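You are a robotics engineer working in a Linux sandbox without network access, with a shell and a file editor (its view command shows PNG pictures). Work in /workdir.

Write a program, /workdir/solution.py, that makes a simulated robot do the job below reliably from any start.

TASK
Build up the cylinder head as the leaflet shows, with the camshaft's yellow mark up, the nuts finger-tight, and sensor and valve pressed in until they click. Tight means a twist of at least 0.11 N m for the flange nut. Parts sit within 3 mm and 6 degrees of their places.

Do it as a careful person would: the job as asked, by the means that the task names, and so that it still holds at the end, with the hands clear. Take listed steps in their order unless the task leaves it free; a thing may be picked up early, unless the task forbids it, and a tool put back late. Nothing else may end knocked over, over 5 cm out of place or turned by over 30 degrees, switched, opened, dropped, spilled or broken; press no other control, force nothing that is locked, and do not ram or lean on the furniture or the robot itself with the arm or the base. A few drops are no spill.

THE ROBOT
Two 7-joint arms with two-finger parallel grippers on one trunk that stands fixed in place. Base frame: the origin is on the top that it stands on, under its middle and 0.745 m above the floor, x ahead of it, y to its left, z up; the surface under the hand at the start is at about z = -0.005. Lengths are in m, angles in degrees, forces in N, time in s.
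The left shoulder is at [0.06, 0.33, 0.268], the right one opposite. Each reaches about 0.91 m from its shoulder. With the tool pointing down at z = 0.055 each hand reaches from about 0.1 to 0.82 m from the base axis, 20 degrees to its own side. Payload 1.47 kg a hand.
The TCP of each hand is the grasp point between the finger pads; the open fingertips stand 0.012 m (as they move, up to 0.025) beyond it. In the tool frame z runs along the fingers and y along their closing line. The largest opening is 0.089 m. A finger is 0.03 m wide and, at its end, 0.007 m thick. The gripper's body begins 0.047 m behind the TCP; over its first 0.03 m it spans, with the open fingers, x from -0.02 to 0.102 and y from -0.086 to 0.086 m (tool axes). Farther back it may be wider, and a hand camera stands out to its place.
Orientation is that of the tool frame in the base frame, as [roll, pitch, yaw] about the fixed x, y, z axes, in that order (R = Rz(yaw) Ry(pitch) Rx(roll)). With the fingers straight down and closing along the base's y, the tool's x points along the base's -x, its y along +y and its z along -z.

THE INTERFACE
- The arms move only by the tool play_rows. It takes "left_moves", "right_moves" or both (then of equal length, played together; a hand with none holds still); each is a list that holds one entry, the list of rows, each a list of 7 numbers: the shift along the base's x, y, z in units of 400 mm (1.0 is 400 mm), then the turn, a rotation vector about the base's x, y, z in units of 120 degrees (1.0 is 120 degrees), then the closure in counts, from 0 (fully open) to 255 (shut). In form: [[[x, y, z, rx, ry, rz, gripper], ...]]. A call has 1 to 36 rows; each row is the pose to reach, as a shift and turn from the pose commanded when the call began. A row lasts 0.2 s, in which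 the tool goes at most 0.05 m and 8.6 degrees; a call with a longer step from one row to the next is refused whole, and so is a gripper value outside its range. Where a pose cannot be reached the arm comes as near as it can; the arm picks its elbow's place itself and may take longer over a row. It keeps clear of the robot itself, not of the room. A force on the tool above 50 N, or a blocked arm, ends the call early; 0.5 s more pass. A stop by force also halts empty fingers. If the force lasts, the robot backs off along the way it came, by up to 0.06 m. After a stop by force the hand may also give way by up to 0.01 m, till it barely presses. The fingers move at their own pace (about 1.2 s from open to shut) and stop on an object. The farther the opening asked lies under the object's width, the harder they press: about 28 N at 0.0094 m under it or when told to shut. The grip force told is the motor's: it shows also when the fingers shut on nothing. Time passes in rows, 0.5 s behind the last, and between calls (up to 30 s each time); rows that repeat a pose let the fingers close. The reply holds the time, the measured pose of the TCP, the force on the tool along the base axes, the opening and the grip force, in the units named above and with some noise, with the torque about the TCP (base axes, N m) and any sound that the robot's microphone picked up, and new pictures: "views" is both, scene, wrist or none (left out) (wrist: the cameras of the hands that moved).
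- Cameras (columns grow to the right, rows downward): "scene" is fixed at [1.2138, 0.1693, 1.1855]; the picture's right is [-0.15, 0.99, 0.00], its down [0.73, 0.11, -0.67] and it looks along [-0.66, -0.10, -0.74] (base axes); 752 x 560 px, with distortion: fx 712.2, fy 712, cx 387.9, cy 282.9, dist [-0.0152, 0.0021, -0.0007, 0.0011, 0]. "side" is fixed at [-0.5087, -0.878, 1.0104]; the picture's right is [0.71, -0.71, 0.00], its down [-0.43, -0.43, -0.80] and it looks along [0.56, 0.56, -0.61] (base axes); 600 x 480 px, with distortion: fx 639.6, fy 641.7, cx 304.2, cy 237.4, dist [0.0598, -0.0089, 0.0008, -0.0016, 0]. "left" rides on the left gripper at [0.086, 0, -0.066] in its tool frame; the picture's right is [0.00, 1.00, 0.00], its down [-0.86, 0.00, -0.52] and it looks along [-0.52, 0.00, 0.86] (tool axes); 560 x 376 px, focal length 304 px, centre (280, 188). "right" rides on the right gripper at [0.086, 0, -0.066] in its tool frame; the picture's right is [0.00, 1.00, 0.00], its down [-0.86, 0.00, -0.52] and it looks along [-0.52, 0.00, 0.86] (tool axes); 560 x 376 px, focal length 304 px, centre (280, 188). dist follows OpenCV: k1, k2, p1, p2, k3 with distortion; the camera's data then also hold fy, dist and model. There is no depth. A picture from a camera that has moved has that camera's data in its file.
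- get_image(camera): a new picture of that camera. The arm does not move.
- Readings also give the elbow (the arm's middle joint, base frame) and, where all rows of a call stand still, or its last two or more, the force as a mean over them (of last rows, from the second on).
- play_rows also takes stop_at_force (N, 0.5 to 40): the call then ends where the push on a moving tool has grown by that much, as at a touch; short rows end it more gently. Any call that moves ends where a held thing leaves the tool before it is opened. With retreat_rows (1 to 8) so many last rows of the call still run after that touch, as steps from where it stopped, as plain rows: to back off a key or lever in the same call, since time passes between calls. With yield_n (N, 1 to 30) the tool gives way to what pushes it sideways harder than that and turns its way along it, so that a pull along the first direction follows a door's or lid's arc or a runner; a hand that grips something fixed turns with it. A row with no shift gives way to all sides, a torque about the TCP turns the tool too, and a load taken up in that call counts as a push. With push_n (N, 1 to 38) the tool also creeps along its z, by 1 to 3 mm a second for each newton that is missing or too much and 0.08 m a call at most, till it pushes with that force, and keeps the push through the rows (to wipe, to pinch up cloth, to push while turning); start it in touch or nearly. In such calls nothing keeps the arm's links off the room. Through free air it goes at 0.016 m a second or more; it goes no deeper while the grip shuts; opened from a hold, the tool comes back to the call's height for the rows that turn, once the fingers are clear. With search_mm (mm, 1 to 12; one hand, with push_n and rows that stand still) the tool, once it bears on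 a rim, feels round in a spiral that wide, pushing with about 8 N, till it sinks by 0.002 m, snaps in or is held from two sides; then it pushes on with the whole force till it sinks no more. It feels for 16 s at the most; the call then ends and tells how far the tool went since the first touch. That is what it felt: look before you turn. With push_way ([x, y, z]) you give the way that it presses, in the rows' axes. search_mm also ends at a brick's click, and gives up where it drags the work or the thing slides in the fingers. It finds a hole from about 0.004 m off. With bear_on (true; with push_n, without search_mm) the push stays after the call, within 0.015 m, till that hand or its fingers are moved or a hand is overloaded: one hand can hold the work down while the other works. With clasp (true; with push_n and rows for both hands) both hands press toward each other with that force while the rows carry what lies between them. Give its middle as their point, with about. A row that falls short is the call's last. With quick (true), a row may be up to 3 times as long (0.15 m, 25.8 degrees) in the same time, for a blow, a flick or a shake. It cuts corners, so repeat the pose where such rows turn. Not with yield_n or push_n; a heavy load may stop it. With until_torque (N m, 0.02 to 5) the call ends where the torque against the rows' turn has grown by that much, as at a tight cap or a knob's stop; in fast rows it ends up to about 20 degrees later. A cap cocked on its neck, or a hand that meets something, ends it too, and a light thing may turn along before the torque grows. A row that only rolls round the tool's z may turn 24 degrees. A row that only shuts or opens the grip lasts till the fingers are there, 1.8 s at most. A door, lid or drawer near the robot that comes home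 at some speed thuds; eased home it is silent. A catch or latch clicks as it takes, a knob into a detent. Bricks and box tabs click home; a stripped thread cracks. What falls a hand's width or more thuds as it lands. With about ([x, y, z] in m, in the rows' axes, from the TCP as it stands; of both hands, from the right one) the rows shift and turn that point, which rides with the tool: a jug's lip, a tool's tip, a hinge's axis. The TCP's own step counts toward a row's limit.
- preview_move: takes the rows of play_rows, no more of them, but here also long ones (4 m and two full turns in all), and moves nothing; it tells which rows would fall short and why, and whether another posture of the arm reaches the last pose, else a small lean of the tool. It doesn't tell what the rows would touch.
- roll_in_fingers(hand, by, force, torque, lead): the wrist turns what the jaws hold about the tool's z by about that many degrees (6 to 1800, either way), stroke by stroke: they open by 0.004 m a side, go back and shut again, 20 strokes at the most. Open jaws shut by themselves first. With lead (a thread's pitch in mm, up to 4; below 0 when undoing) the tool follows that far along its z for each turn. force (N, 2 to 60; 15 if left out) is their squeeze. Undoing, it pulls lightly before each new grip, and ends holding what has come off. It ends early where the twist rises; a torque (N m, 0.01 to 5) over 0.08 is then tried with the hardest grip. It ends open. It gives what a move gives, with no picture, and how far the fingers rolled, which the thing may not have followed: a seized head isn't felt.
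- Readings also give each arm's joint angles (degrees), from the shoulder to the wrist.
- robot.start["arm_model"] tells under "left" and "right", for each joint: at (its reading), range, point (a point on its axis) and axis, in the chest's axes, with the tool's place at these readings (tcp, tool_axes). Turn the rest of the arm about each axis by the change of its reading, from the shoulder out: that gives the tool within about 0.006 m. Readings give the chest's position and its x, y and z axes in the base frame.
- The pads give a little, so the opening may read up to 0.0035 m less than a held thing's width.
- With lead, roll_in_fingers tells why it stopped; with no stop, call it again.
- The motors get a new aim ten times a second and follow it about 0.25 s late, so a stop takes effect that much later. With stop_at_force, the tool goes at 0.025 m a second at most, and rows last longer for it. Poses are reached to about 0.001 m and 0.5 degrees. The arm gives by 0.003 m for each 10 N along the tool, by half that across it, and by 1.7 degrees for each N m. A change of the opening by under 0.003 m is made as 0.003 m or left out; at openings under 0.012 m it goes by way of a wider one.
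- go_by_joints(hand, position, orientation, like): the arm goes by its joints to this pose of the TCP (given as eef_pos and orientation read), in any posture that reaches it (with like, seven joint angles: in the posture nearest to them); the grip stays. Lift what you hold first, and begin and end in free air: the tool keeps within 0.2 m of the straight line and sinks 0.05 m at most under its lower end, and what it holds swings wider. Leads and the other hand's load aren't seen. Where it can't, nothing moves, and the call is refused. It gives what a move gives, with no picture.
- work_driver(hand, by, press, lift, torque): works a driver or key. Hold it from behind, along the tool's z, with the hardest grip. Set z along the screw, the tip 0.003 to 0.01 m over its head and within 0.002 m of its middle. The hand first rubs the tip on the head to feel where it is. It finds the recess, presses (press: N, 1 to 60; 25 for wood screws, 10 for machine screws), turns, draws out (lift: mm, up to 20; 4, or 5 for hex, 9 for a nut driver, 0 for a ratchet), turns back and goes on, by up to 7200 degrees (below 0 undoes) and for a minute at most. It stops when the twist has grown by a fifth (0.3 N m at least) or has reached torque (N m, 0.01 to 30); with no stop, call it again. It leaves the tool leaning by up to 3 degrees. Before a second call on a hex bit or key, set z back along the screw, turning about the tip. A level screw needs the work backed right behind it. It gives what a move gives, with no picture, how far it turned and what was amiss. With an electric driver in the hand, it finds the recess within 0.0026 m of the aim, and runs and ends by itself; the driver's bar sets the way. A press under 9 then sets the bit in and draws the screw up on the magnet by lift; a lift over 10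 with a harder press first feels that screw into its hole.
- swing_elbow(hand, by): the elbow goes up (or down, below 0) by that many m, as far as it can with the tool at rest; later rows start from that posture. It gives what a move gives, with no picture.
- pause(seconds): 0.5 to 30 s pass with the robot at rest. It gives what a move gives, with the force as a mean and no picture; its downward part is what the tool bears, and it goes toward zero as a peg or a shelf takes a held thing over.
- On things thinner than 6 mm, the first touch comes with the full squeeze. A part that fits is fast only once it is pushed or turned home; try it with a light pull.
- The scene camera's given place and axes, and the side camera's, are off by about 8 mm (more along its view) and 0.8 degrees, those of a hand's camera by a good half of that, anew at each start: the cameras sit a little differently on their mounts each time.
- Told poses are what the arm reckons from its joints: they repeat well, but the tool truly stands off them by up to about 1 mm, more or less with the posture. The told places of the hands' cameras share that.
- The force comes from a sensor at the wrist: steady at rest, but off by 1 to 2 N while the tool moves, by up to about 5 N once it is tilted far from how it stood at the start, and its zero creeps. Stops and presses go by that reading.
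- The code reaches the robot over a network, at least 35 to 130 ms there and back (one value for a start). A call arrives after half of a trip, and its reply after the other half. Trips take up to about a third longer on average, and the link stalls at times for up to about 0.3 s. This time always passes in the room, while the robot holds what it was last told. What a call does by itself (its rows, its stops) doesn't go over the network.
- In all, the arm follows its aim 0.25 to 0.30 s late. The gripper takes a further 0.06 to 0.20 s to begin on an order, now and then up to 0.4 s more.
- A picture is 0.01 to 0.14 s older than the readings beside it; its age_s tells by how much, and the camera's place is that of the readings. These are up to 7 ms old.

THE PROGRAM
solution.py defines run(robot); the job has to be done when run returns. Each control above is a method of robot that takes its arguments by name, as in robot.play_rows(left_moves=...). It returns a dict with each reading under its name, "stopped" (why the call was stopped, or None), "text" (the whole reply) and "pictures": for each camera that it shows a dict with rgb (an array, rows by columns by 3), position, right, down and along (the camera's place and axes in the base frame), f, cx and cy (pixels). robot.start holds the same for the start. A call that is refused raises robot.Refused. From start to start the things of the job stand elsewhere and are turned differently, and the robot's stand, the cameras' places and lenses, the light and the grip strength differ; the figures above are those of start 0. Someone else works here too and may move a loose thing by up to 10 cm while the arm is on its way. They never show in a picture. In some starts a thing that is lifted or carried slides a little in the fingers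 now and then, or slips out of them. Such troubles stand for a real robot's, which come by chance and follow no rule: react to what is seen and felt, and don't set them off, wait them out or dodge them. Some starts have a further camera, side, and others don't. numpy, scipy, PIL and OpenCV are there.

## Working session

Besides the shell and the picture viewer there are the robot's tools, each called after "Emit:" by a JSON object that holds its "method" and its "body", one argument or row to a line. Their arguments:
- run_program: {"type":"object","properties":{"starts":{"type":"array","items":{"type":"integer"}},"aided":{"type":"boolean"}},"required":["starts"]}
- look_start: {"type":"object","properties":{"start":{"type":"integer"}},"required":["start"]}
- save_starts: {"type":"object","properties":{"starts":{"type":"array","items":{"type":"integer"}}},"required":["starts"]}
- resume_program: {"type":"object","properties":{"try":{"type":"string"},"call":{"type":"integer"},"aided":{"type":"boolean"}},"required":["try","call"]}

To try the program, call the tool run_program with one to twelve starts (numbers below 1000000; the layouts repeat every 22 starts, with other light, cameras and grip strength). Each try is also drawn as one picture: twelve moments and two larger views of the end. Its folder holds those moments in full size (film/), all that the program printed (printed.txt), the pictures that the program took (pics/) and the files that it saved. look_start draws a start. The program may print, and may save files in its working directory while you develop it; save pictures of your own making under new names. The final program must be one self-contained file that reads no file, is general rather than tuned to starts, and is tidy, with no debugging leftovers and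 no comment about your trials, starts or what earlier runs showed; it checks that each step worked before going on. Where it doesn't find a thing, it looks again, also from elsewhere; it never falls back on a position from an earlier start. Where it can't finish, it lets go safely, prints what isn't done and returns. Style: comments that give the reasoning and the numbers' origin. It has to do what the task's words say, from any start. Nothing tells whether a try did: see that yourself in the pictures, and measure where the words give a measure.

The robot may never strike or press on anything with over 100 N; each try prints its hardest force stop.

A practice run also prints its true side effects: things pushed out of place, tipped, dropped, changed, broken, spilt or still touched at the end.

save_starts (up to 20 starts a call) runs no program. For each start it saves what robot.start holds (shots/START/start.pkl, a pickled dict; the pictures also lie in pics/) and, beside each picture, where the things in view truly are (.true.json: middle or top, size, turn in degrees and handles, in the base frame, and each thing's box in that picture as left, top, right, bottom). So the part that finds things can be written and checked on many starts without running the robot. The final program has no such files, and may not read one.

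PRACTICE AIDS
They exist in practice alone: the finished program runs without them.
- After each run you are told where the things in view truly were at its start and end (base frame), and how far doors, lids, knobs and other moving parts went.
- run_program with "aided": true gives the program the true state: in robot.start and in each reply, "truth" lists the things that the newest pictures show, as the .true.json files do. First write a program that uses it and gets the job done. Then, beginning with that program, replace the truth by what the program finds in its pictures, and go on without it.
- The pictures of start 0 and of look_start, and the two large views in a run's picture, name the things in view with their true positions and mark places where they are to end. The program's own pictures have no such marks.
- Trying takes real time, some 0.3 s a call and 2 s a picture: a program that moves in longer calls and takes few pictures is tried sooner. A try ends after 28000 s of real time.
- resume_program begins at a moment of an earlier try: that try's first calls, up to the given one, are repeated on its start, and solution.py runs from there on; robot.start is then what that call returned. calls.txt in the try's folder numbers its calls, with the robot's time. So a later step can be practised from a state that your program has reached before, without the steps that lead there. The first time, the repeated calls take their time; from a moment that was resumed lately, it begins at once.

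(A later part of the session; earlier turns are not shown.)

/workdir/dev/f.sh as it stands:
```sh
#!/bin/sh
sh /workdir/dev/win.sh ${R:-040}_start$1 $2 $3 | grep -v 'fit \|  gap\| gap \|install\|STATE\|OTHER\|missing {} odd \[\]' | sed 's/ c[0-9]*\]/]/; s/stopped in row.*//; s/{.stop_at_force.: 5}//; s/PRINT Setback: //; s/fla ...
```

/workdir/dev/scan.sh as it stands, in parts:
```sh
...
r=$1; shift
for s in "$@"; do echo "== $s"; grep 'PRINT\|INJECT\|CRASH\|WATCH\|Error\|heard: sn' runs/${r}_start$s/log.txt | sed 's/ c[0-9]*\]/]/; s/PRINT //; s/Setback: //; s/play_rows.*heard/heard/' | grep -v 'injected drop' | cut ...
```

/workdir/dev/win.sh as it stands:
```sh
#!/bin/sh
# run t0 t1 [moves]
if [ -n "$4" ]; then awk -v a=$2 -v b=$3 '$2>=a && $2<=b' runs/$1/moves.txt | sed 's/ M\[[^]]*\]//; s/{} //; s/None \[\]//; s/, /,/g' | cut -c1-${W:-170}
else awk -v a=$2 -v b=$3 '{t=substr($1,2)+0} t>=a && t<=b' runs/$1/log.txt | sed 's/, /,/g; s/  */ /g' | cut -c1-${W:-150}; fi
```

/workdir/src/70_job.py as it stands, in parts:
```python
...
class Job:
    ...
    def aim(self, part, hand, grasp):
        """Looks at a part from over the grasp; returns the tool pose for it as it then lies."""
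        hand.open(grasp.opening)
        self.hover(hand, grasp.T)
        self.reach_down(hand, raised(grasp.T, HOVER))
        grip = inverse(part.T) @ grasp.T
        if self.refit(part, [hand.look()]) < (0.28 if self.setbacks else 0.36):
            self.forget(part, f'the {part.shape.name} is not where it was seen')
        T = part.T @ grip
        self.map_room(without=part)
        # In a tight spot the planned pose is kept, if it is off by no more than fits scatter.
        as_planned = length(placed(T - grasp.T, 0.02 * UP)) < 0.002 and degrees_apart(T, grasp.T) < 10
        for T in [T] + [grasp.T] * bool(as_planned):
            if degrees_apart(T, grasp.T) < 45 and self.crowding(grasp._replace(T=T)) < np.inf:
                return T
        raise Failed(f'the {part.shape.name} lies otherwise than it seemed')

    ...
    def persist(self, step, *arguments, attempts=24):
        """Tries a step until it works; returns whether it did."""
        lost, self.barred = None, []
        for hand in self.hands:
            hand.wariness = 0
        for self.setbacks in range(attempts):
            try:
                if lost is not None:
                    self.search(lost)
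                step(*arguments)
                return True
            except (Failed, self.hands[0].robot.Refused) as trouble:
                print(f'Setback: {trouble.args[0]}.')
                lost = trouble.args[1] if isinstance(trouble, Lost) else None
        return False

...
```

Emit:
{"method": "run_program", "body": {
  "starts": [23,24,25,26,29,32,33,34,36,37,38,39],
  "aided": true
}}

```text
start 23: the program ran to its end; ended at 2770 s after 1495 calls; force stops 0; side effects: none; picture: runs/043_start23/film.png
truly, at the start (base frame, m): exhaust tappet middle [0.526, -0.007, 0.005], turned -27.0 degrees; inlet tappet middle [0.388, 0.398, 0.005], turned -88.0 degrees; inlet tappet middle [0.637, 0.174, 0.005], turned 163.0 degrees; exhaust tappet middle [0.401, 0.553, 0.005], turned -21.0 degrees; exhaust tappet middle [0.585, 0.325, 0.005], turned 105.0 degrees; inlet tappet middle [0.356, 0.615, 0.005], turned 144.0 degrees; inlet tappet middle [0.271, 0.369, 0.005], turned -42.0 degrees; exhaust tappet middle [0.393, 0.501, 0.005], turned 104.0 degrees; camshaft middle [0.14, 0.092, 0.012], turned -94.0 degrees; bearing cap middle [0.24, -0.167, 0.005], turned -109.0 degrees; bearing cap middle [0.156, -0.225, 0.005], turned -153.0 degrees; bearing cap middle [0.379, -0.223, 0.005], turned -160.0 degrees; flange nut middle [0.263, -0.382, -0.002], turned -67.0 degrees; flange nut middle [0.398, -0.32, -0.002], turned 157.0 degrees; flange nut middle [0.023, -0.231, -0.002], turned 62.0 degrees; flange nut middle [0.26, 0.104, -0.002], turned -41.0 degrees
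truly, at the end (base frame, m): exhaust tappet middle [0.376, 0.097, 0.103], turned -4.0 degrees; inlet tappet middle [0.366, 0.002, 0.103], turned -31.0 degrees; inlet tappet middle [0.38, 0.132, 0.103], turned -84.0 degrees; exhaust tappet middle [0.389, 0.203, 0.103], turned 147.0 degrees; exhaust tappet middle [0.358, -0.069, 0.103], turned -82.0 degrees; inlet tappet middle [0.362, -0.034, 0.103], turned 107.0 degrees; inlet tappet middle [0.384, 0.167, 0.103], turned 71.0 degrees; exhaust tappet middle [0.37, 0.037, 0.103], turned 68.0 degrees; camshaft middle [0.374, 0.075, 0.132], turned -96.0 degrees; bearing cap middle [0.392, 0.233, 0.146], turned 84.0 degrees; bearing cap middle [0.354, -0.099, 0.146], turned -96.0 degrees; bearing cap middle [0.373, 0.067, 0.146], turned 84.0 degrees; flange nut middle [0.379, -0.102, 0.169], turned -78.0 degrees; flange nut middle [0.397, 0.064, 0.169], turned -77.0 degrees; flange nut middle [0.331, -0.096, 0.169], turned -78.0 degrees; flange nut middle [0.416, 0.23, 0.169], turned 158.0 degrees

start 24: the program ran to its end; ended at 2310 s after 1214 calls; force stops 0; side effects: none; picture: runs/043_start24/film.png
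truly, at the start (base frame, m): exhaust tappet middle [0.287, 0.274, 0.005], turned -43.0 degrees; inlet tappet middle [0.543, 0.318, 0.005], turned 33.0 degrees; inlet tappet middle [0.417, 0.49, 0.005], turned -31.0 degrees; exhaust tappet middle [0.316, 0.093, 0.005], turned 89.0 degrees; exhaust tappet middle [0.34, 0.585, 0.005], turned 145.0 degrees; inlet tappet middle [0.311, 0.344, 0.005], turned -153.0 degrees; inlet tappet middle [0.102, 0.505, 0.005], turned -49.0 degrees; exhaust tappet middle [0.542, 0.48, 0.005], turned 169.0 degrees; camshaft middle [0.136, -0.015, 0.013], turned 79.0 degrees; bearing cap middle [0.396, -0.235, 0.005], turned 101.0 degrees; bearing cap middle [0.366, -0.122, 0.005], turned -63.0 degrees; bearing cap middle [0.424, -0.341, 0.005], turned -107.0 degrees; flange nut middle [0.261, -0.275, -0.002], turned -96.0 degrees; flange nut middle [0.229, -0.028, -0.002], turned 108.0 degrees; flange nut middle [0.563, -0.02, -0.002], turned 127.0 degrees; flange nut middle [0.179, -0.047, -0.002], turned -70.0 degrees
truly, at the end (base frame, m): exhaust tappet middle [0.409, 0.071, 0.103], turned -165.0 degrees; inlet tappet middle [0.408, 0.166, 0.103], turned -10.0 degrees; inlet tappet middle [0.408, 0.0, 0.103], turned -45.0 degrees; exhaust tappet middle [0.408, 0.238, 0.103], turned 180.0 degrees; exhaust tappet middle [0.409, -0.036, 0.103], turned -125.0 degrees; inlet tappet middle [0.408, 0.036, 0.103], turned -33.0 degrees; inlet tappet middle [0.408, 0.202, 0.103], turned -144.0 degrees; exhaust tappet middle [0.408, 0.131, 0.103], turned 154.0 degrees; camshaft middle [0.408, 0.11, 0.133], turned -90.0 degrees; bearing cap middle [0.408, 0.102, 0.146], turned -90.0 degrees; bearing cap middle [0.408, -0.065, 0.146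], turned 90.0 degrees; bearing cap middle [0.408, 0.269, 0.146], turned 90.0 degrees; flange nut middle [0.433, -0.066, 0.169], turned -85.0 degrees; flange nut middle [0.385, -0.066, 0.169], turned -70.0 degrees; flange nut middle [0.384, 0.101, 0.165], turned 11.0 degrees; flange nut middle [0.432, 0.268, 0.169], turned 110.0 degrees

start 25: the program ran to its end; ended at 1431 s after 817 calls; force stops 0; side effects: none; picture: runs/043_start25/film.png
truly, at the start (base frame, m): exhaust tappet middle [0.332, 0.46, 0.008], turned 111.0 degrees; inlet tappet middle [0.434, 0.089, 0.008], turned 177.0 degrees; inlet tappet middle [0.55, 0.368, 0.008], turned -46.0 degrees; exhaust tappet middle [0.147, 0.163, 0.008], turned 32.0 degrees; exhaust tappet middle [0.567, 0.236, 0.008], turned -116.0 degrees; inlet tappet middle [0.509, 0.16, 0.008], turned 80.0 degrees; inlet tappet middle [0.073, 0.246, 0.008], turned 109.0 degrees; exhaust tappet middle [0.354, 0.389, 0.008], turned -59.0 degrees; camshaft middle [0.242, 0.055, 0.034], turned -94.0 degrees; bearing cap middle [0.362, -0.311, 0.008], turned 71.0 degrees; bearing cap middle [0.334, -0.462, 0.008], turned -12.0 degrees; bearing cap middle [0.155, -0.259, 0.008], turned 62.0 degrees; flange nut middle [0.085, -0.155, 0.001], turned 10.0 degrees; flange nut middle [0.237, -0.424, 0.001], turned -54.0 degrees; flange nut middle [0.231, -0.231, 0.001], turned 177.0 degrees; flange nut middle [0.302, -0.253, 0.001], turned -108.0 degrees
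truly, at the end (base frame, m): exhaust tappet middle [0.343, 0.005, 0.106], turned 168.0 degrees; inlet tappet middle [0.342, -0.03, 0.106], turned 85.0 degrees; inlet tappet middle [0.348, 0.136, 0.106], turned 164.0 degrees; exhaust tappet middle [0.34, -0.102, 0.106], turned -45.0 degrees; exhaust tappet middle [0.349, 0.172, 0.106], turned -12.0 degrees; inlet tappet middle [0.341, -0.066, 0.106], turned 4.0 degrees; inlet tappet middle [0.347, 0.1, 0.106], turned 8.0 degrees; exhaust tappet middle [0.345, 0.065, 0.106], turned 57.0 degrees; camshaft middle [0.617, 0.279, 0.015], turned -90.0 degrees; bearing cap middle [0.362, -0.311, 0.008], turned 71.0 degrees; bearing cap middle [0.334, -0.462, 0.008], turned -12.0 degrees; bearing cap middle [0.155, -0.259, 0.008], turned 62.0 degrees; flange nut middle [0.085, -0.155, 0.001], turned 10.0 degrees; flange nut middle [0.237, -0.424, 0.001], turned -54.0 degrees; flange nut middle [0.231, -0.231, 0.001], turned 177.0 degrees; flange nut middle [0.302, -0.253, 0.001], turned -108.0 degrees

start 26: the program ran to its end; ended at 1248 s after 706 calls; force stops 0; side effects: none; picture: runs/043_start26/film.png
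truly, at the start (base frame, m): exhaust tappet middle [0.443, 0.486, 0.01], turned -101.0 degrees; inlet tappet middle [0.281, 0.142, 0.01], turned 2.0 degrees; inlet tappet middle [0.184, 0.388, 0.01], turned -166.0 degrees; exhaust tappet middle [0.342, 0.438, 0.01], turned -62.0 degrees; exhaust tappet middle [0.26, 0.47, 0.01], turned -146.0 degrees; inlet tappet middle [0.551, 0.205, 0.01], turned -151.0 degrees; inlet tappet middle [0.51, 0.304, 0.01], turned -61.0 degrees; exhaust tappet middle [0.387, 0.387, 0.01], turned 160.0 degrees; camshaft middle [0.205, 0.082, 0.037], turned -90.0 degrees; bearing cap middle [0.512, 0.055, 0.01], turned 11.0 degrees; bearing cap middle [0.353, -0.18, 0.01], turned -16.0 degrees; bearing cap middle [0.231, -0.355, 0.01], turned -74.0 degrees; flange nut middle [0.338, -0.367, 0.003], turned 109.0 degrees; flange nut middle [0.156, -0.161, 0.003], turned -81.0 degrees; flange nut middle [0.433, -0.214, 0.003], turned 35.0 degrees; flange nut middle [0.498, -0.213, 0.003], turned 160.0 degrees
truly, at the end (base frame, m): exhaust tappet middle [0.387, 0.056, 0.108], turned -117.0 degrees; inlet tappet middle [0.386, 0.021, 0.108], turned 79.0 degrees; inlet tappet middle [0.388, 0.187, 0.108], turned -48.0 degrees; exhaust tappet middle [0.388, 0.116, 0.108], turned -42.0 degrees; exhaust tappet middle [0.386, -0.051, 0.108], turned 18.0 degrees; inlet tappet middle [0.386, -0.015, 0.108], turned 13.0 degrees; inlet tappet middle [0.388, 0.15, 0.108], turned 102.0 degrees; exhaust tappet middle [0.664, 0.403, 0.01], turned -120.0 degrees; camshaft middle [0.205, 0.082, 0.037], turned -90.0 degrees; bearing cap middle [0.512, 0.055, 0.01], turned 11.0 degrees; bearing cap middle [0.353, -0.18, 0.01], turned -16.0 degrees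; bearing cap middle [0.231, -0.355, 0.01], turned -74.0 degrees; flange nut middle [0.338, -0.367, 0.003], turned 109.0 degrees; flange nut middle [0.156, -0.161, 0.003], turned -81.0 degrees; flange nut middle [0.433, -0.214, 0.003], turned 35.0 degrees; flange nut middle [0.498, -0.213, 0.003], turned 160.0 degrees

start 29: the program ran to its end; ended at 2659 s after 1428 calls; force stops 0; side effects: vg cam on the floor; picture: runs/043_start29/film.png
truly, at the start (base frame, m): exhaust tappet middle [0.331, 0.164, 0.007], turned -78.0 degrees; inlet tappet middle [0.56, 0.316, 0.007], turned -39.0 degrees; inlet tappet middle [0.242, 0.366, 0.007], turned 150.0 degrees; exhaust tappet middle [0.498, 0.169, 0.007], turned -121.0 degrees; exhaust tappet middle [0.301, 0.414, 0.007], turned 25.0 degrees; inlet tappet middle [0.493, 0.035, 0.007], turned -15.0 degrees; inlet tappet middle [0.126, 0.216, 0.007], turned 61.0 degrees; exhaust tappet middle [0.548, 0.182, 0.007], turned 10.0 degrees; camshaft middle [0.232, -0.029, 0.034], turned -93.0 degrees; bearing cap middle [0.52, -0.036, 0.007], turned -69.0 degrees; bearing cap middle [0.45, -0.292, 0.007], turned -163.0 degrees; bearing cap middle [0.485, -0.554, 0.007], turned -3.0 degrees; flange nut middle [0.317, -0.293, 0.0], turned -20.0 degrees; flange nut middle [0.286, -0.341, 0.0], turned -161.0 degrees; flange nut middle [0.394, -0.481, 0.0], turned 143.0 degrees; flange nut middle [0.388, -0.297, 0.0], turned 119.0 degrees
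truly, at the end (base frame, m): exhaust tappet middle [0.374, -0.032, 0.105], turned -120.0 degrees; inlet tappet middle [0.372, 0.003, 0.105], turned -33.0 degrees; inlet tappet middle [0.38, -0.163, 0.105], turned 90.0 degrees; exhaust tappet middle [0.382, -0.199, 0.105], turned -179.0 degrees; exhaust tappet middle [0.368, 0.074, 0.105], turned -147.0 degrees; inlet tappet middle [0.379, -0.128, 0.105], turned -27.0 degrees; inlet tappet middle [0.37, 0.038, 0.105], turned 164.0 degrees; exhaust tappet middle [0.377, -0.092, 0.105], turned 87.0 degrees; camshaft middle [0.268, -1.121, -0.726], turned -20.0 degrees; bearing cap middle [0.52, -0.036, 0.007], turned -69.0 degrees; bearing cap middle [0.45, -0.292, 0.007], turned -163.0 degrees; bearing cap middle [0.485, -0.554, 0.007], turned -3.0 degrees; flange nut middle [0.317, -0.293, 0.0], turned -20.0 degrees; flange nut middle [0.286, -0.341, 0.0], turned -161.0 degrees; flange nut middle [0.394, -0.481, 0.0], turned 143.0 degrees; flange nut middle [0.388, -0.297, 0.0], turned 119.0 degrees

start 32: the program ran to its end; ended at 2675 s after 1427 calls; force stops 0; side effects: none; picture: runs/043_start32/film.png
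truly, at the start (base frame, m): exhaust tappet middle [0.295, 0.627, 0.007], turned -23.0 degrees; inlet tappet middle [0.342, 0.419, 0.007], turned -39.0 degrees; inlet tappet middle [0.498, 0.227, 0.007], turned -167.0 degrees; exhaust tappet middle [0.606, 0.192, 0.007], turned -35.0 degrees; exhaust tappet middle [0.654, 0.469, 0.007], turned 23.0 degrees; inlet tappet middle [0.394, 0.629, 0.007], turned -144.0 degrees; inlet tappet middle [0.199, 0.534, 0.007], turned -77.0 degrees; exhaust tappet middle [0.542, 0.545, 0.007], turned -64.0 degrees; camshaft middle [0.211, 0.176, 0.014], turned -101.0 degrees; bearing cap middle [0.284, -0.292, 0.007], turned -111.0 degrees; bearing cap middle [0.541, 0.136, 0.007], turned -59.0 degrees; bearing cap middle [0.383, -0.082, 0.007], turned 170.0 degrees; flange nut middle [0.314, -0.161, 0.0], turned 149.0 degrees; flange nut middle [0.305, -0.05, 0.0], turned -174.0 degrees; flange nut middle [0.536, 0.031, 0.0], turned -3.0 degrees; flange nut middle [0.121, -0.024, 0.0], turned -173.0 degrees
truly, at the end (base frame, m): exhaust tappet middle [0.396, 0.142, 0.105], turned -60.0 degrees; inlet tappet middle [0.406, 0.237, 0.105], turned 120.0 degrees; inlet tappet middle [0.41, 0.273, 0.105], turned -83.0 degrees; exhaust tappet middle [0.402, 0.202, 0.105], turned 5.0 degrees; exhaust tappet middle [0.414, 0.309, 0.105], turned 107.0 degrees; inlet tappet middle [0.392, 0.108, 0.105], turned 15.0 degrees; inlet tappet middle [0.388, 0.072, 0.105], turned -98.0 degrees; exhaust tappet middle [0.384, 0.036, 0.105], turned 110.0 degrees; camshaft middle [0.4, 0.181, 0.134], turned -96.0 degrees; bearing cap middle [0.417, 0.339, 0.148], turned 84.0 degrees; bearing cap middle [0.399, 0.173, 0.148], turned -96.0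 degrees; bearing cap middle [0.382, 0.006, 0.148], turned -96.0 degrees; flange nut middle [0.441, 0.336, 0.171], turned 43.0 degrees; flange nut middle [0.393, 0.341, 0.171], turned -17.0 degrees; flange nut middle [0.357, 0.009, 0.171], turned -16.0 degrees; flange nut middle [0.405, 0.004, 0.171], turned -1.0 degrees

start 33: the program did not end by itself; ended at 3848 s after 1971 calls; force stops 0; side effects: none; picture: runs/043_start33/film.png
truly, at the start (base frame, m): exhaust tappet middle [0.566, 0.224, 0.011], turned 1.0 degrees; inlet tappet middle [0.216, 0.263, 0.011], turned 71.0 degrees; inlet tappet middle [0.326, 0.264, 0.011], turned 24.0 degrees; exhaust tappet middle [0.562, 0.016, 0.011], turned -19.0 degrees; exhaust tappet middle [0.452, 0.341, 0.011], turned -43.0 degrees; inlet tappet middle [0.531, 0.087, 0.011], turned 14.0 degrees; inlet tappet middle [0.347, 0.082, 0.011], turned -104.0 degrees; exhaust tappet middle [0.268, 0.051, 0.011], turned 107.0 degrees; camshaft middle [0.158, 0.041, 0.018], turned -80.0 degrees; bearing cap middle [0.453, -0.539, 0.011], turned -3.0 degrees; bearing cap middle [0.102, -0.239, 0.011], turned -132.0 degrees; bearing cap middle [0.204, -0.315, 0.011], turned 97.0 degrees; flange nut middle [0.524, -0.159, 0.004], turned -104.0 degrees; flange nut middle [0.51, -0.349, 0.004], turned 97.0 degrees; flange nut middle [0.348, -0.421, 0.004], turned -141.0 degrees; flange nut middle [0.357, -0.36, 0.004], turned 155.0 degrees
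truly, at the end (base frame, m): exhaust tappet middle [0.39, -0.005, 0.109], turned 67.0 degrees; inlet tappet middle [0.394, -0.041, 0.109], turned 81.0 degrees; inlet tappet middle [0.399, -0.077, 0.109], turned 111.0 degrees; exhaust tappet middle [0.403, -0.112, 0.109], turned -162.0 degrees; exhaust tappet middle [0.41, -0.171, 0.109], turned 10.0 degrees; inlet tappet middle [0.414, -0.206, 0.109], turned 171.0 degrees; inlet tappet middle [0.418, -0.242, 0.109], turned 84.0 degrees; exhaust tappet middle [0.423, -0.278, 0.109], turned 84.0 degrees; camshaft middle [0.405, -0.133, 0.138], turned -83.0 degrees; bearing cap middle [0.407, -0.141, 0.152], turned -83.0 degrees; bearing cap middle [0.387, 0.024, 0.152], turned 97.0 degrees; bearing cap middle [0.426, -0.307, 0.152], turned -83.0 degrees; flange nut middle [0.403, -0.31, 0.175], turned 176.0 degrees; flange nut middle [0.43, -0.139, 0.175], turned -124.0 degrees; flange nut middle [0.383, -0.144, 0.171], turned -161.0 degrees; flange nut middle [0.41, 0.027, 0.175], turned -124.0 degrees

start 34: the program ran to its end; ended at 2102 s after 1114 calls; force stops 0; side effects: none; picture: runs/043_start34/film.png
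truly, at the start (base frame, m): exhaust tappet middle [0.367, 0.211, 0.008], turned 80.0 degrees; inlet tappet middle [0.382, 0.485, 0.008], turned -119.0 degrees; inlet tappet middle [0.572, -0.016, 0.008], turned 150.0 degrees; exhaust tappet middle [0.3, 0.224, 0.008], turned -34.0 degrees; exhaust tappet middle [0.258, 0.305, 0.008], turned -155.0 degrees; inlet tappet middle [0.581, 0.237, 0.008], turned 24.0 degrees; inlet tappet middle [0.23, 0.227, 0.008], turned -39.0 degrees; exhaust tappet middle [0.626, 0.14, 0.008], turned -130.0 degrees; camshaft middle [0.189, -0.116, 0.015], turned -88.0 degrees; bearing cap middle [0.497, -0.066, 0.008], turned -58.0 degrees; bearing cap middle [0.408, -0.335, 0.008], turned -91.0 degrees; bearing cap middle [0.309, -0.286, 0.008], turned 16.0 degrees; flange nut middle [0.485, -0.262, 0.001], turned -57.0 degrees; flange nut middle [0.328, -0.377, 0.001], turned 90.0 degrees; flange nut middle [0.45, -0.403, 0.001], turned 152.0 degrees; flange nut middle [0.256, -0.16, 0.001], turned -33.0 degrees
truly, at the end (base frame, m): exhaust tappet middle [0.382, -0.162, 0.106], turned 77.0 degrees; inlet tappet middle [0.383, -0.126, 0.106], turned -166.0 degrees; inlet tappet middle [0.392, 0.076, 0.106], turned -121.0 degrees; exhaust tappet middle [0.389, 0.004, 0.106], turned 54.0 degrees; exhaust tappet middle [0.386, -0.055, 0.106], turned -82.0 degrees; inlet tappet middle [0.385, -0.09, 0.106], turned -173.0 degrees; inlet tappet middle [0.391, 0.04, 0.106], turned -162.0 degrees; exhaust tappet middle [0.394, 0.112, 0.106], turned 153.0 degrees; camshaft middle [0.388, -0.017, 0.135], turned -93.0 degrees; bearing cap middle [0.379, -0.192, 0.149], turned -93.0 degrees; bearing cap middle [0.388, -0.025, 0.149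], turned 87.0 degrees; bearing cap middle [0.395, 0.142, 0.149], turned -92.0 degrees; flange nut middle [0.419, 0.141, 0.172], turned 112.0 degrees; flange nut middle [0.364, -0.024, 0.168], turned -60.0 degrees; flange nut middle [0.356, -0.191, 0.172], turned -73.0 degrees; flange nut middle [0.412, -0.026, 0.172], turned 47.0 degrees

start 36: the program ran to its end; ended at 2595 s after 1276 calls; force stops 0; side effects: none; picture: runs/043_start36/film.png
truly, at the start (base frame, m): exhaust tappet middle [0.521, 0.412, 0.005], turned -102.0 degrees; inlet tappet middle [0.573, 0.405, 0.005], turned -101.0 degrees; inlet tappet middle [0.181, 0.58, 0.005], turned 179.0 degrees; exhaust tappet middle [0.182, 0.01, 0.005], turned 68.0 degrees; exhaust tappet middle [0.374, 0.352, 0.005], turned -137.0 degrees; inlet tappet middle [0.126, 0.478, 0.005], turned -126.0 degrees; inlet tappet middle [0.315, 0.501, 0.005], turned -115.0 degrees; exhaust tappet middle [0.341, 0.66, 0.005], turned -179.0 degrees; camshaft middle [0.294, 0.126, 0.032], turned -94.0 degrees; bearing cap middle [0.364, -0.133, 0.005], turned -116.0 degrees; bearing cap middle [0.496, -0.097, 0.005], turned -36.0 degrees; bearing cap middle [0.412, -0.222, 0.005], turned 158.0 degrees; flange nut middle [0.443, -0.161, -0.002], turned -174.0 degrees; flange nut middle [0.149, -0.145, -0.002], turned -99.0 degrees; flange nut middle [0.467, -0.223, -0.002], turned 151.0 degrees; flange nut middle [0.43, -0.08, -0.002], turned -35.0 degrees
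truly, at the end (base frame, m): exhaust tappet middle [0.409, -0.023, 0.103], turned 82.0 degrees; inlet tappet middle [0.407, 0.013, 0.103], turned -158.0 degrees; inlet tappet middle [0.404, 0.049, 0.103], turned 166.0 degrees; exhaust tappet middle [0.392, 0.25, 0.103], turned 23.0 degrees; exhaust tappet middle [0.399, 0.144, 0.103], turned -134.0 degrees; inlet tappet middle [0.394, 0.214, 0.103], turned -62.0 degrees; inlet tappet middle [0.396, 0.178, 0.103], turned 72.0 degrees; exhaust tappet middle [0.402, 0.084, 0.103], turned 152.0 degrees; camshaft middle [0.4, 0.122, 0.133], turned -86.0 degrees; bearing cap middle [0.39, 0.28, 0.146], turned -86.0 degrees; bearing cap middle [0.411, -0.053, 0.146], turned 93.0 degrees; bearing cap middle [0.401, 0.114, 0.146], turned -86.0 degrees; flange nut middle [0.366, 0.279, 0.169], turned 53.0 degrees; flange nut middle [0.414, 0.282, 0.169], turned 172.0 degrees; flange nut middle [0.376, 0.112, 0.165], turned 76.0 degrees; flange nut middle [0.44, -0.072, 0.0], turned -68.0 degrees

start 37: the program ran to its end; ended at 2800 s after 1442 calls; force stops 0; side effects: none; picture: runs/043_start37/film.png
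truly, at the start (base frame, m): exhaust tappet middle [0.543, 0.182, 0.009], turned -12.0 degrees; inlet tappet middle [0.3, 0.17, 0.009], turned 160.0 degrees; inlet tappet middle [0.448, 0.138, 0.009], turned -141.0 degrees; exhaust tappet middle [0.204, 0.43, 0.009], turned 71.0 degrees; exhaust tappet middle [0.176, 0.282, 0.009], turned 168.0 degrees; inlet tappet middle [0.256, 0.321, 0.009], turned -115.0 degrees; inlet tappet middle [0.552, 0.367, 0.009], turned -77.0 degrees; exhaust tappet middle [0.234, 0.212, 0.009], turned -154.0 degrees; camshaft middle [0.135, -0.069, 0.016], turned -76.0 degrees; bearing cap middle [0.151, -0.383, 0.009], turned -123.0 degrees; bearing cap middle [0.33, -0.524, 0.009], turned -137.0 degrees; bearing cap middle [0.407, -0.296, 0.009], turned -138.0 degrees; flange nut middle [0.418, -0.355, 0.002], turned 4.0 degrees; flange nut middle [0.333, -0.27, 0.002], turned -64.0 degrees; flange nut middle [0.243, -0.435, 0.002], turned 13.0 degrees; flange nut middle [0.375, -0.422, 0.002], turned -161.0 degrees
truly, at the end (base frame, m): exhaust tappet middle [0.359, -0.096, 0.107], turned 34.0 degrees; inlet tappet middle [0.36, -0.167, 0.107], turned -18.0 degrees; inlet tappet middle [0.358, -0.001, 0.107], turned 100.0 degrees; exhaust tappet middle [0.358, -0.036, 0.107], turned -140.0 degrees; exhaust tappet middle [0.356, 0.071, 0.107], turned -160.0 degrees; inlet tappet middle [0.359, -0.132, 0.107], turned 49.0 degrees; inlet tappet middle [0.357, 0.035, 0.107], turned 149.0 degrees; exhaust tappet middle [0.36, -0.203, 0.107], turned -63.0 degrees; camshaft middle [0.28, -0.005, 0.11], turned 33.0 degrees; bearing cap middle [0.151, -0.383, 0.009], turned -123.0 degrees; bearing cap middle [0.33, -0.524, 0.009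], turned -137.0 degrees; bearing cap middle [0.407, -0.296, 0.009], turned -138.0 degrees; flange nut middle [0.418, -0.355, 0.002], turned 4.0 degrees; flange nut middle [0.333, -0.27, 0.002], turned -64.0 degrees; flange nut middle [0.243, -0.435, 0.002], turned 13.0 degrees; flange nut middle [0.375, -0.422, 0.002], turned -161.0 degrees

start 38: the program ran to its end; ended at 2273 s after 1188 calls; force stops 0; side effects: none; picture: runs/043_start38/film.png
truly, at the start (base frame, m): exhaust tappet middle [0.502, 0.338, 0.004], turned -133.0 degrees; inlet tappet middle [0.558, 0.417, 0.004], turned 29.0 degrees; inlet tappet middle [0.39, 0.393, 0.004], turned 172.0 degrees; exhaust tappet middle [0.329, 0.529, 0.004], turned -3.0 degrees; exhaust tappet middle [0.212, 0.345, 0.004], turned 169.0 degrees; inlet tappet middle [0.284, 0.357, 0.004], turned -83.0 degrees; inlet tappet middle [0.408, 0.564, 0.004], turned -75.0 degrees; exhaust tappet middle [0.309, 0.415, 0.004], turned 163.0 degrees; camshaft middle [0.26, -0.088, 0.011], turned 174.0 degrees; bearing cap middle [0.112, 0.093, 0.004], turned 92.0 degrees; bearing cap middle [0.353, -0.18, 0.004], turned 78.0 degrees; bearing cap middle [0.083, -0.251, 0.004], turned -81.0 degrees; flange nut middle [0.207, -0.133, -0.003], turned -138.0 degrees; flange nut middle [0.347, -0.295, -0.003], turned 160.0 degrees; flange nut middle [0.457, -0.2, -0.003], turned 133.0 degrees; flange nut middle [0.403, -0.273, -0.003], turned 42.0 degrees
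truly, at the end (base frame, m): exhaust tappet middle [0.369, 0.01, 0.102], turned -108.0 degrees; inlet tappet middle [0.375, 0.083, 0.102], turned -6.0 degrees; inlet tappet middle [0.386, 0.212, 0.102], turned -148.0 degrees; exhaust tappet middle [0.384, 0.177, 0.102], turned -99.0 degrees; exhaust tappet middle [0.393, 0.283, 0.102], turned 30.0 degrees; inlet tappet middle [0.39, 0.248, 0.102], turned 62.0 degrees; inlet tappet middle [0.372, 0.047, 0.102], turned -109.0 degrees; exhaust tappet middle [0.378, 0.117, 0.102], turned 7.0 degrees; camshaft middle [0.381, 0.156, 0.131], turned -95.0 degrees; bearing cap middle [0.395, 0.314, 0.144], turned 85.0 degrees; bearing cap middle [0.381, 0.147, 0.144], turned 85.0 degrees; bearing cap middle [0.366, -0.019, 0.144], turned -95.0 degrees; flange nut middle [0.419, 0.311, 0.168], turned -75.0 degrees; flange nut middle [0.405, 0.145, 0.168], turned 105.0 degrees; flange nut middle [0.371, 0.316, 0.168], turned -61.0 degrees; flange nut middle [0.357, 0.149, 0.164], turned -52.0 degrees

start 39: the program did not end by itself; ended at 688 s after 382 calls; force stops 0; side effects: none; picture: runs/043_start39/film.png
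truly, at the start (base frame, m): exhaust tappet middle [0.323, 0.364, 0.011], turned 175.0 degrees; inlet tappet middle [0.448, -0.057, 0.011], turned 0.0 degrees; inlet tappet middle [0.28, 0.412, 0.011], turned 9.0 degrees; exhaust tappet middle [0.317, 0.286, 0.011], turned 49.0 degrees; exhaust tappet middle [0.423, 0.439, 0.011], turned 123.0 degrees; inlet tappet middle [0.341, 0.541, 0.011], turned -25.0 degrees; inlet tappet middle [0.357, 0.425, 0.011], turned 147.0 degrees; exhaust tappet middle [0.15, 0.351, 0.011], turned 171.0 degrees; camshaft middle [0.202, 0.081, 0.037], turned -96.0 degrees; bearing cap middle [0.099, -0.2, 0.011], turned 167.0 degrees; bearing cap middle [0.227, -0.286, 0.011], turned 177.0 degrees; bearing cap middle [0.376, -0.2, 0.011], turned -109.0 degrees; flange nut middle [0.417, -0.45, 0.004], turned -118.0 degrees; flange nut middle [0.381, -0.258, 0.004], turned -155.0 degrees; flange nut middle [0.306, -0.233, 0.004], turned -61.0 degrees; flange nut middle [0.327, -0.5, 0.004], turned 94.0 degrees
truly, at the end (base frame, m): exhaust tappet middle [0.319, -0.132, 0.109], turned 9.0 degrees; inlet tappet middle [0.323, 0.07, 0.109], turned 44.0 degrees; inlet tappet middle [0.324, 0.106, 0.109], turned -111.0 degrees; exhaust tappet middle [0.321, -0.025, 0.109], turned -87.0 degrees; exhaust tappet middle [0.322, 0.035, 0.109], turned 62.0 degrees; inlet tappet middle [0.32, -0.096, 0.109], turned 79.0 degrees; inlet tappet middle [0.321, -0.06, 0.109], turned 146.0 degrees; exhaust tappet middle [0.15, 0.351, 0.011], turned 171.0 degrees; camshaft middle [0.202, 0.081, 0.037], turned -96.0 degrees; bearing cap middle [0.099, -0.2, 0.011], turned 167.0 degrees; bearing cap middle [0.227, -0.286, 0.011], turned 177.0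 degrees; bearing cap middle [0.376, -0.2, 0.011], turned -109.0 degrees; flange nut middle [0.417, -0.45, 0.004], turned -118.0 degrees; flange nut middle [0.381, -0.258, 0.004], turned -155.0 degrees; flange nut middle [0.306, -0.233, 0.004], turned -61.0 degrees; flange nut middle [0.327, -0.5, 0.004], turned 94.0 degrees
```

```bash
cd /workdir && cp -r src src_bak_043 && for s in 23 24 25 26 29 32 33 34 36 37 38 39; do echo "== $s $(grep -c 'heard: snap' runs/043_start$s/log.txt) $(grep 'END' runs/043_start$s/log.txt)"; grep "PRINT\|CRASH\|WATCH\|INJECT" runs/043_start$s/log.txt | sed 's/ c[0-9]*\]/]/; s/PRINT //; s/Setback: //; s/the //g; s/ out of fingers//; s/ than it seemed//; s/flange //; s/bearing //; s/ tappet//; s/camshaft/cam/' | grep -v injected | uniq -f1 -c | sed 's/^ *1 //; s/^ *//' | cut -c1-60 | tr '\n' ' '; echo; done; grep -A18 WATCHDOG runs/043_start39/log.txt | cut -c1-150
```

```text
== 23 2 [2770 c1495] END cpu 361
2 [222] inlet slipped. 3 [342] inlet lies otherwise. [853] exhaust slipped. [1120] INJECT way cam [251.8, 95.0, 254.2] [1357] cap slipped. [1641] nut lies otherwise. [1664] fingers did not meet nut as expected. [2143] nut lies otherwise. [2661] valve is not where it was seen. [2763] ALL DONE 
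== 24 2 [2310 c1214] END cpu 234
[462] inlet slipped. [822] INJECT way cam [138.0, -11.2, 168.0] [957] cam does not lie in its bearings with mark up. [2027] sensor slipped. [2304] ALL DONE 
== 25 0 [1431 c813] END cpu 293
3 [261] inlet slipped. [664] inlet lies otherwise. [724] inlet slipped. [786] inlet lies otherwise. [1006] exhaust slipped. [1346] INJECT way cam [389.8, 184.0, 259.0] 9 [1416] no cam can be gripped. [1416] GAVE UP cam 
== 26 0 [1248 c704] END cpu 326
5 [596] exhaust slipped. 9 [1212] no exhaust can be gripped. [1212] GAVE UP exhaust 
== 29 0 [2659 c1428] END cpu 502
[207] place is out of reach. [274] fingers did not meet inlet as expected. [601] inlet slipped. [935] INJECT lift cam [232.4, -36.2, 162.8] [1149] cam slipped. [1591] cam would not lie as it must. [1639] cam has shifted in fingers. [1711] cam slipped. 5 [1924] no cam was found. [2625] GAVE UP cam 
== 32 2 [2675 c1426] END cpu 250
[759] cam has shifted in fingers. [835] INJECT way cam [217.8, -15.9, 167.8] [1237] cam would not lie as it must. [2189] nut is not where it was seen. [2668] ALL DONE 
== 33 0 
[219] fingers did not meet inlet as expected. 2 [290] inlet slipped. [1229] INJECT way cam [406.4, -141.2, 298.0] [2069] nut slipped. [2612] nut is not where it was seen. 4 [2998] no nut was found. [3842] WATCHDOG   File "solution.py", line 2260, in go 
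== 34 2 [2102 c1113] END cpu 194
[776] something is in way of hand. [800] INJECT way cam [412.8, 215.5, 213.3] [2096] ALL DONE 
== 36 0 [2594 c1276] END cpu 365
[613] fingers did not meet exhaust as expected. [754] INJECT lift cam [294.0, 117.0, 313.1] 2 [899] cam did not stay where it was laid. [2396] fingers did not meet nut as expected. [2457] nut lies otherwise. [2481] fingers did not meet nut as expected. 7 [2555] no nut can be gripped. [2555] GAVE UP nut 
== 37 0 [2800 c1442] END cpu 482
[928] INJECT way cam [349.0, -0.6, 248.8] 9 [1179] no cam was found. [2764] GAVE UP cam 
== 38 2 [2273 c1180] END cpu 343
[655] INJECT way cam [251.8, -90.1, 184.3] [1146] no cap can be gripped. [1625] nut lies otherwise. [2268] ALL DONE 
== 39 0 
3 [590] arm cannot go straight there. 2 [688] no exhaust can be gripped. [688] WATCHDOG   File "solution.py", line 2081, in install 
[688 c382] WATCHDOG   File "solution.py", line 2081, in install
    hand = self.fetch(seat)
  File "solution.py", line 1985, in fetch
    self.shift(parts, seat)
  File "solution.py", line 1953, in shift
    for hand, grasp in self.ways_up(part, turn_over):
  File "solution.py", line 1779, in choices
    more = next(rest, None)
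  File "solution.py", line 1772, in costs
    yield hand.posture(option.T, self.room)[1]
  File "solution.py", line 1240, in posture
    postures, best = self.arm.postures(T), (None, np.inf)
  File "solution.py", line 511, in postures
    -angle_about(a[2], a[1], apply(R3.swapaxes(1, 2), a2)), q4,
  File "solution.py", line 53, in apply
    return (R @ np.asarray(v)[..., None])[..., 0]
```

```bash
cd /workdir; R=043 sh dev/f.sh 39 540 700 | cut -c1-150; grep -v preview runs/043_start39/moves.txt | awk '$2>570 && $2<690' | grep -v "left" | sed 's/ F\[.*\] g/ g/' | cut -c1-150 | head -3; awk '$2>575 && $2<600' runs/043_start39/moves.txt | sed 's/ F\[.*\] g/ g/' | cut -c1-170 | tail -8; grep -i "preview\|short" runs/043_start39/log.txt | cut -c1-420 | head -4
```

```text
[540] play_rows  z 151.9 F [-0.2,-0.1,0.0] 
[543] play_rows {'push_n': 7,'search_mm': 4} z 137.6 F [-0.5,0.3,0.7] 
[543] brought yaw -91 lean 0 off [-1.0,-0.6,0.2] J [46.0,-7.0,2.0,141.0,-0.0,46.0,-42.0]
[549] pick exhaust [150.1,351.2,11.5] left yaw 14 lean -42 w 25.7 open 37.7
[589] rec exhaust v067 tilt 0 true ([0.2,-0.2,-0.5],0) share 0.60 moved [-0.3,-0.0,0.0] 0.0 deg 
[590] preview left hand would fall short: row 2,3,4,5,6,7,8,9,10 (row 2: the arm would meet the robot's body; short by 0
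[590] the arm cannot go straight there.
[590] pick exhaust [149.8,351.2,11.5] right yaw -16 lean -32 w 25.7 open 37.7
[638] rec exhaust v068 tilt 0 true ([-1.0,-0.1,-0.5],0) share 0.50 moved [1.2,-0.1,0.0] 0.0 deg 
[639] preview right hand would fall short: row 1,2,3,4,5,6,7,8,9,10,11 (row 1: the arm would meet the robot's body; shor
[640] preview right hand would fall short: row 1,2,3,4,5,6,7,8,9,10,11,12,13,14,15 (row 1: the arm would meet the robot'
[640] the arm cannot go straight there.
[640] pick exhaust [151.0,351.1,11.5] left yaw 44 lean -42 w 25.5 open 37.5
[687] rec exhaust v069 tilt 0 true ([0.5,0.0,-0.5],0) share 0.61 moved [-1.6,-0.1,0.0] 0.0 deg 
[688] preview left hand would fall short: row 2,3,4,5,6,7,8,9,10 (row 2: the arm would meet the robot's body; short by 0
[688] the arm cannot go straight there.
[688] no exhaust can be gripped.

357 621.1 play_rows right {} p[-284.4, -490.5, 417.9] o[-179.8, 0.0, -155.0] g0.0381 J[-149, -16, -5, 102, -1, 94, 1] None []
360 629.0 go_by_joints right {} p[330.5, -570.3, 418.3] o[180.0, 0.1, -41.7] g0.0381 J[-40, -20, -2, 105, -1, 94, 1] None []
361 630.2 go_by_joints right {} p[371.9, -509.2, 417.7] o[180.0, 0.2, -29.9] g0.0381 J[-29, -20, 0, 106, 0, 94, 0] None []
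348 580.4 play_rows left {} p[321.4, 34.8, 212.2] o[-179.6, 0.0, -90.8] g0.0378 J[46, -14, 2, 134, 0, 59, -42] None []
349 581.3 play_rows left {} p[321.1, 34.4, 232.1] o[-179.6, 0.0, -90.8] g0.0378 J[46, -15, 2, 132, 0, 63, -42] None []
350 583.4 go_by_joints left {} p[357.5, 148.1, 282.4] o[-179.6, 0.0, -90.8] g0.0378 J[41, -26, -8, 132, -4, 73, -56] None []
351 585.3 go_by_joints left {} p[162.7, 353.9, 104.8] o[180.0, 42.0, 14.2] g0.0378 J[-14, -22, 0, 163, 0, 80, 0] None []
352 587.0 play_rows left {'stop_at_force': 5} p[165.3, 355.5, 105.1] o[-179.9, 42.0, 14.1] g0.0378 J[-14, -21, 0, 163, 0, 80, 0] None []
353 587.8 play_rows left {} p[164.4, 355.0, 105.0] o[-179.9, 42.0, 14.1] g0.0378 J[-14, -21, 0, 163, 0, 80, 0] None []
354 588.6 play_rows left {} p[164.5, 355.0, 105.1] o[-179.9, 42.0, 14.1] g0.0378 J[-14, -21, 0, 163, 0, 80, 0] None []
355 589.6 play_rows left {} p[163.5, 354.1, 105.0] o[179.5, 41.7, 13.2] g0.0378 J[-13, -22, 0, 163, 0, 80, 0] None []
[590 c356]    preview left hand would fall short: row 2, 3, 4, 5, 6, 7, 8, 9, 10 (row 2: the arm would meet the robot's body; short by 0.004 m and 0.0 degrees; no clear posture reaches the last pose from here; it does with the tool turned by 
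[639 c368]    preview right hand would fall short: row 1, 2, 3, 4, 5, 6, 7, 8, 9, 10, 11 (row 1: the arm would meet the robot's body; short by 0.003 m and 0.0 degrees; no clear posture reaches the last pose from here)
[640 c370]    preview right hand would fall short: row 1, 2, 3, 4, 5, 6, 7, 8, 9, 10, 11, 12, 13, 14, 15 (row 1: the arm would meet the robot's body; short by 0.005 m and 0.0 degrees; another posture of the arm reaches the last pose)
[688 c382]    preview left hand would fall short: row 2, 3, 4, 5, 6, 7, 8, 9, 10 (row 2: the arm would meet the robot's body; short by 0.004 m and 0.0 degrees; no clear posture reaches the last pose from here; it does with the tool turned by 
```

```bash
cd /workdir && R=043 sh dev/f.sh 36 2330 2600 | cut -c1-125; R=043 sh dev/f.sh 26 570 1250 | grep -v "missing\|brought" | cut -c1-110
```

```text
[2366] roll_in_fingers {'by': 1000} z 191.7 F [1.0,0.4,2.2] 
[2369] pick nut [430.5,-80.9,-0.9] right yaw -71 lean -17 w 13.0 open 25.0
[2385] rec nut v191 tilt 0 true ([0.6,1.1,-1.1],0) share 0.59 moved [-1.0,-0.2,0.0] 10.4 deg 
[2396] the fingers did not meet the nut as expected.
[2396] search [429.4,-81.1,-0.9]
[2438] INSPECT nut v196 4 [486.9,-13.6,-0.9] tilt 0 true share 0.50 moved [-0.7,-0.0,0.0] 1.2 deg 
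[2438] pick nut [486.9,-13.6,-0.9] right yaw 4 lean -10 w 14.9 open 26.9
[2457] rec nut v200 tilt 0 true share 0.28 moved [1.9,0.3,0.0] 12.8 deg 
[2457] the nut lies otherwise than it seemed.
[2457] pick nut [488.8,-13.4,-0.9] right yaw 19 lean -14 w 14.9 open 26.9
[2470] rec nut v201 tilt 0 true share 0.33 moved [0.8,0.5,0.0] 6.0 deg 
[2481] the fingers did not meet the nut as expected.
[2481] search [489.6,-12.8,-0.9]
[2533] INSPECT nut v206 4 [272.3,181.2,0.6] tilt 100 true share 0.14 moved [3.1,-8.9,-0.1] 165.0 deg 
[2555] INSPECT nut v210 4 [487.4,-25.0,0.6] tilt 100 true share 0.43 moved [-1.5,0.7,-0.1] 90.0 deg 
[2555] missing {} odd [('nut',[487.4,-25.0,0.6],np.float64(-0.2))]
[2555] no nut can be gripped.
[2555] PRINT GAVE UP nut
[2594] END cpu 365

[572] pick exhaust [342.4,437.1,10.7] left yaw 135 lean 0 w 26.0 open 38.0
[582] rec exhaust v066 tilt 0 true ([-0.5,0.7,-0.7],0) share 0.65 moved [0.1,0.3,0.0] 0.0 deg 
[596] go_by_joints {} z 86.3 F [-1.1,0.9,-0.5] stopped (left hand): the held thing left the tool; the commande
[596] the exhaust slipped out of the fingers.
[596] search [471.6,558.4,58.4]
[632] INSPECT exhaust v072 4 [482.2,499.1,10.7] tilt 90 true ([0.8,0.9,-0.7],90) share 0.51 moved [-1.3,1.2,-0
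[632] pick exhaust [386.9,386.1,10.7] left yaw 120 lean 0 w 26.0 open 38.0
[641] rec exhaust v076 tilt 0 true ([0.0,0.4,-0.7],0) share 0.61 moved [0.1,0.5,0.0] 0.0 deg 
[655] go_by_joints {} z 78.6 F [0.1,-0.4,0.1] stopped (left hand): the held thing left the tool; the commanded
[655] the exhaust slipped out of the fingers.
[655] search [309.8,466.7,50.7]
[690] INSPECT exhaust v082 4 [349.3,432.5,10.7] tilt 0 true ([-0.3,0.5,-0.7],0) share 0.61 moved [0.0,0.0,0.0]
[690] pick exhaust [349.3,432.5,10.7] left yaw -15 lean 0 w 26.0 open 38.0
[702] rec exhaust v086 tilt 0 true ([-0.6,0.7,-0.7],0) share 0.62 moved [0.3,-0.3,0.0] 0.0 deg 
[720] go_by_joints {} z 202.6 F [0.0,-5.7,5.0] stopped (left hand): the held thing left the tool; the commande
[720] the exhaust slipped out of the fingers.
[720] search [440.9,136.0,174.8]
[736] CHANGE v056 v088 4 4 [329.9,278.1,184.2] score 0.04 true []
[778] INSPECT exhaust v096 4 [526.8,134.7,10.7] tilt 90 true ([0.2,0.3,-0.7],90) share 0.56 moved [0.0,-1.1,-0
[778] pick exhaust [482.2,499.1,10.7] left yaw -100 lean -20 w 25.7 open 37.7
[795] rec exhaust v100 tilt 90 true ([0.4,1.3,-0.7],90) share 0.55 moved [0.5,-0.4,0.0] 1.1 deg 
[807] lay_down [383.8,576.6,23.8] yaw -70 lean 70
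[812] go_by_joints {} z 119.7 F [-0.3,-0.3,0.1] stopped (left hand): the held thing left the tool; the command
[812] the exhaust slipped out of the fingers.
[812] search [521.1,385.0,102.0]
[826] CHANGE v056 v102 4 4 [389.6,253.3,184.2] score 0.05 true []
[866] INSPECT exhaust v110 4 [512.6,334.5,11.4] tilt 180 true ([0.4,0.5,-1.4],180) share 0.44 moved [0.0,0.0,0
[866] pick exhaust [512.6,334.5,11.4] left yaw 59 lean -16 w 25.7 open 37.7
[886] rec exhaust v114 tilt 180 true ([0.7,0.3,-1.4],180) share 0.45 moved [-0.3,0.1,0.0] 0.0 deg 
[898] lay_down [558.9,264.5,31.1] yaw 119 lean 74
[936] INSPECT exhaust v116 4 [551.8,280.9,10.7] tilt 90 true ([0.2,1.1,-0.7],90) share 0.54 moved [1.8,0.9,0.0
[936] pick exhaust [551.8,280.9,10.7] left yaw 119 lean -22 w 25.7 open 37.7
[949] rec exhaust v120 tilt 90 true ([0.4,1.5,-0.7],90) share 0.64 moved [-0.2,-0.4,0.0] 0.9 deg 
[960] lay_down [550.3,297.8,24.7] yaw -91 lean 68
[964] refused go_by_joints it found no way there; nothing from [10.0,11.0,5.0,131.0,34.0,27.0,104.0] to [-29.0
[996] INSPECT exhaust v122 4 [550.2,279.5,10.7] tilt 0 true ([-0.2,1.5,-0.7],0) share 0.64 moved [0.2,-0.5,0.7
[996] pick exhaust [550.2,279.5,10.7] left yaw 120 lean 0 w 26.0 open 38.0
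[1003] rec exhaust v126 tilt 0 true ([-0.2,1.5,-0.7],0) share 0.64 moved [0.0,0.0,0.0] 0.0 deg 
[1032] pick exhaust [526.8,134.7,10.7] left yaw -11 lean 0 w 25.7 open 37.7
[1045] rec exhaust v129 tilt 90 true ([0.2,0.1,-0.7],90) share 0.54 moved [-0.0,0.2,0.0] 0.4 deg 
[1057] lay_down [395.9,558.9,24.6] yaw 169 lean 0
[1090] INSPECT exhaust v131 4 [389.7,560.9,10.7] tilt 90 true ([-0.7,0.1,-0.7],90) share 0.51 moved [-0.3,0.9,
[1090] pick exhaust [389.7,560.9,10.7] left yaw 169 lean -18 w 25.7 open 37.7
[1101] rec exhaust v135 tilt 90 true ([-0.7,0.3,-0.7],90) share 0.51 moved [0.0,-0.1,0.0] 0.8 deg 
[1113] lay_down [384.4,576.5,27.9] yaw -71 lean 72
[1118] refused go_by_joints it found no way there; nothing from [-34.0,-14.0,-24.0,163.0,24.0,28.0,76.0] to [-
[1149] INSPECT exhaust v137 4 [390.8,559.3,10.7] tilt 0 true ([-0.8,0.7,-0.7],0) share 0.63 moved [0.8,-0.7,0.
[1149] pick exhaust [390.8,559.3,10.7] left yaw 150 lean 0 w 26.0 open 38.0
[1158] rec exhaust v141 tilt 0 true ([-1.0,0.9,-0.7],0) share 0.66 moved [0.2,-0.2,0.0] 0.0 deg 
[1173] go_by_joints {} z 78.7 F [-0.9,-1.4,-0.1] stopped (left hand): the held thing left the tool; the comman
[1173] the exhaust slipped out of the fingers.
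[1173] search [537.0,392.2,50.8]
[1212] INSPECT exhaust v147 4 [664.3,402.6,10.7] tilt 90 true ([-0.3,0.4,-0.7],90) share 0.51 moved [-0.2,-1.3
[1212] no exhaust can be gripped.
[1212] PRINT GAVE UP exhaust
[1248] END cpu 326
```

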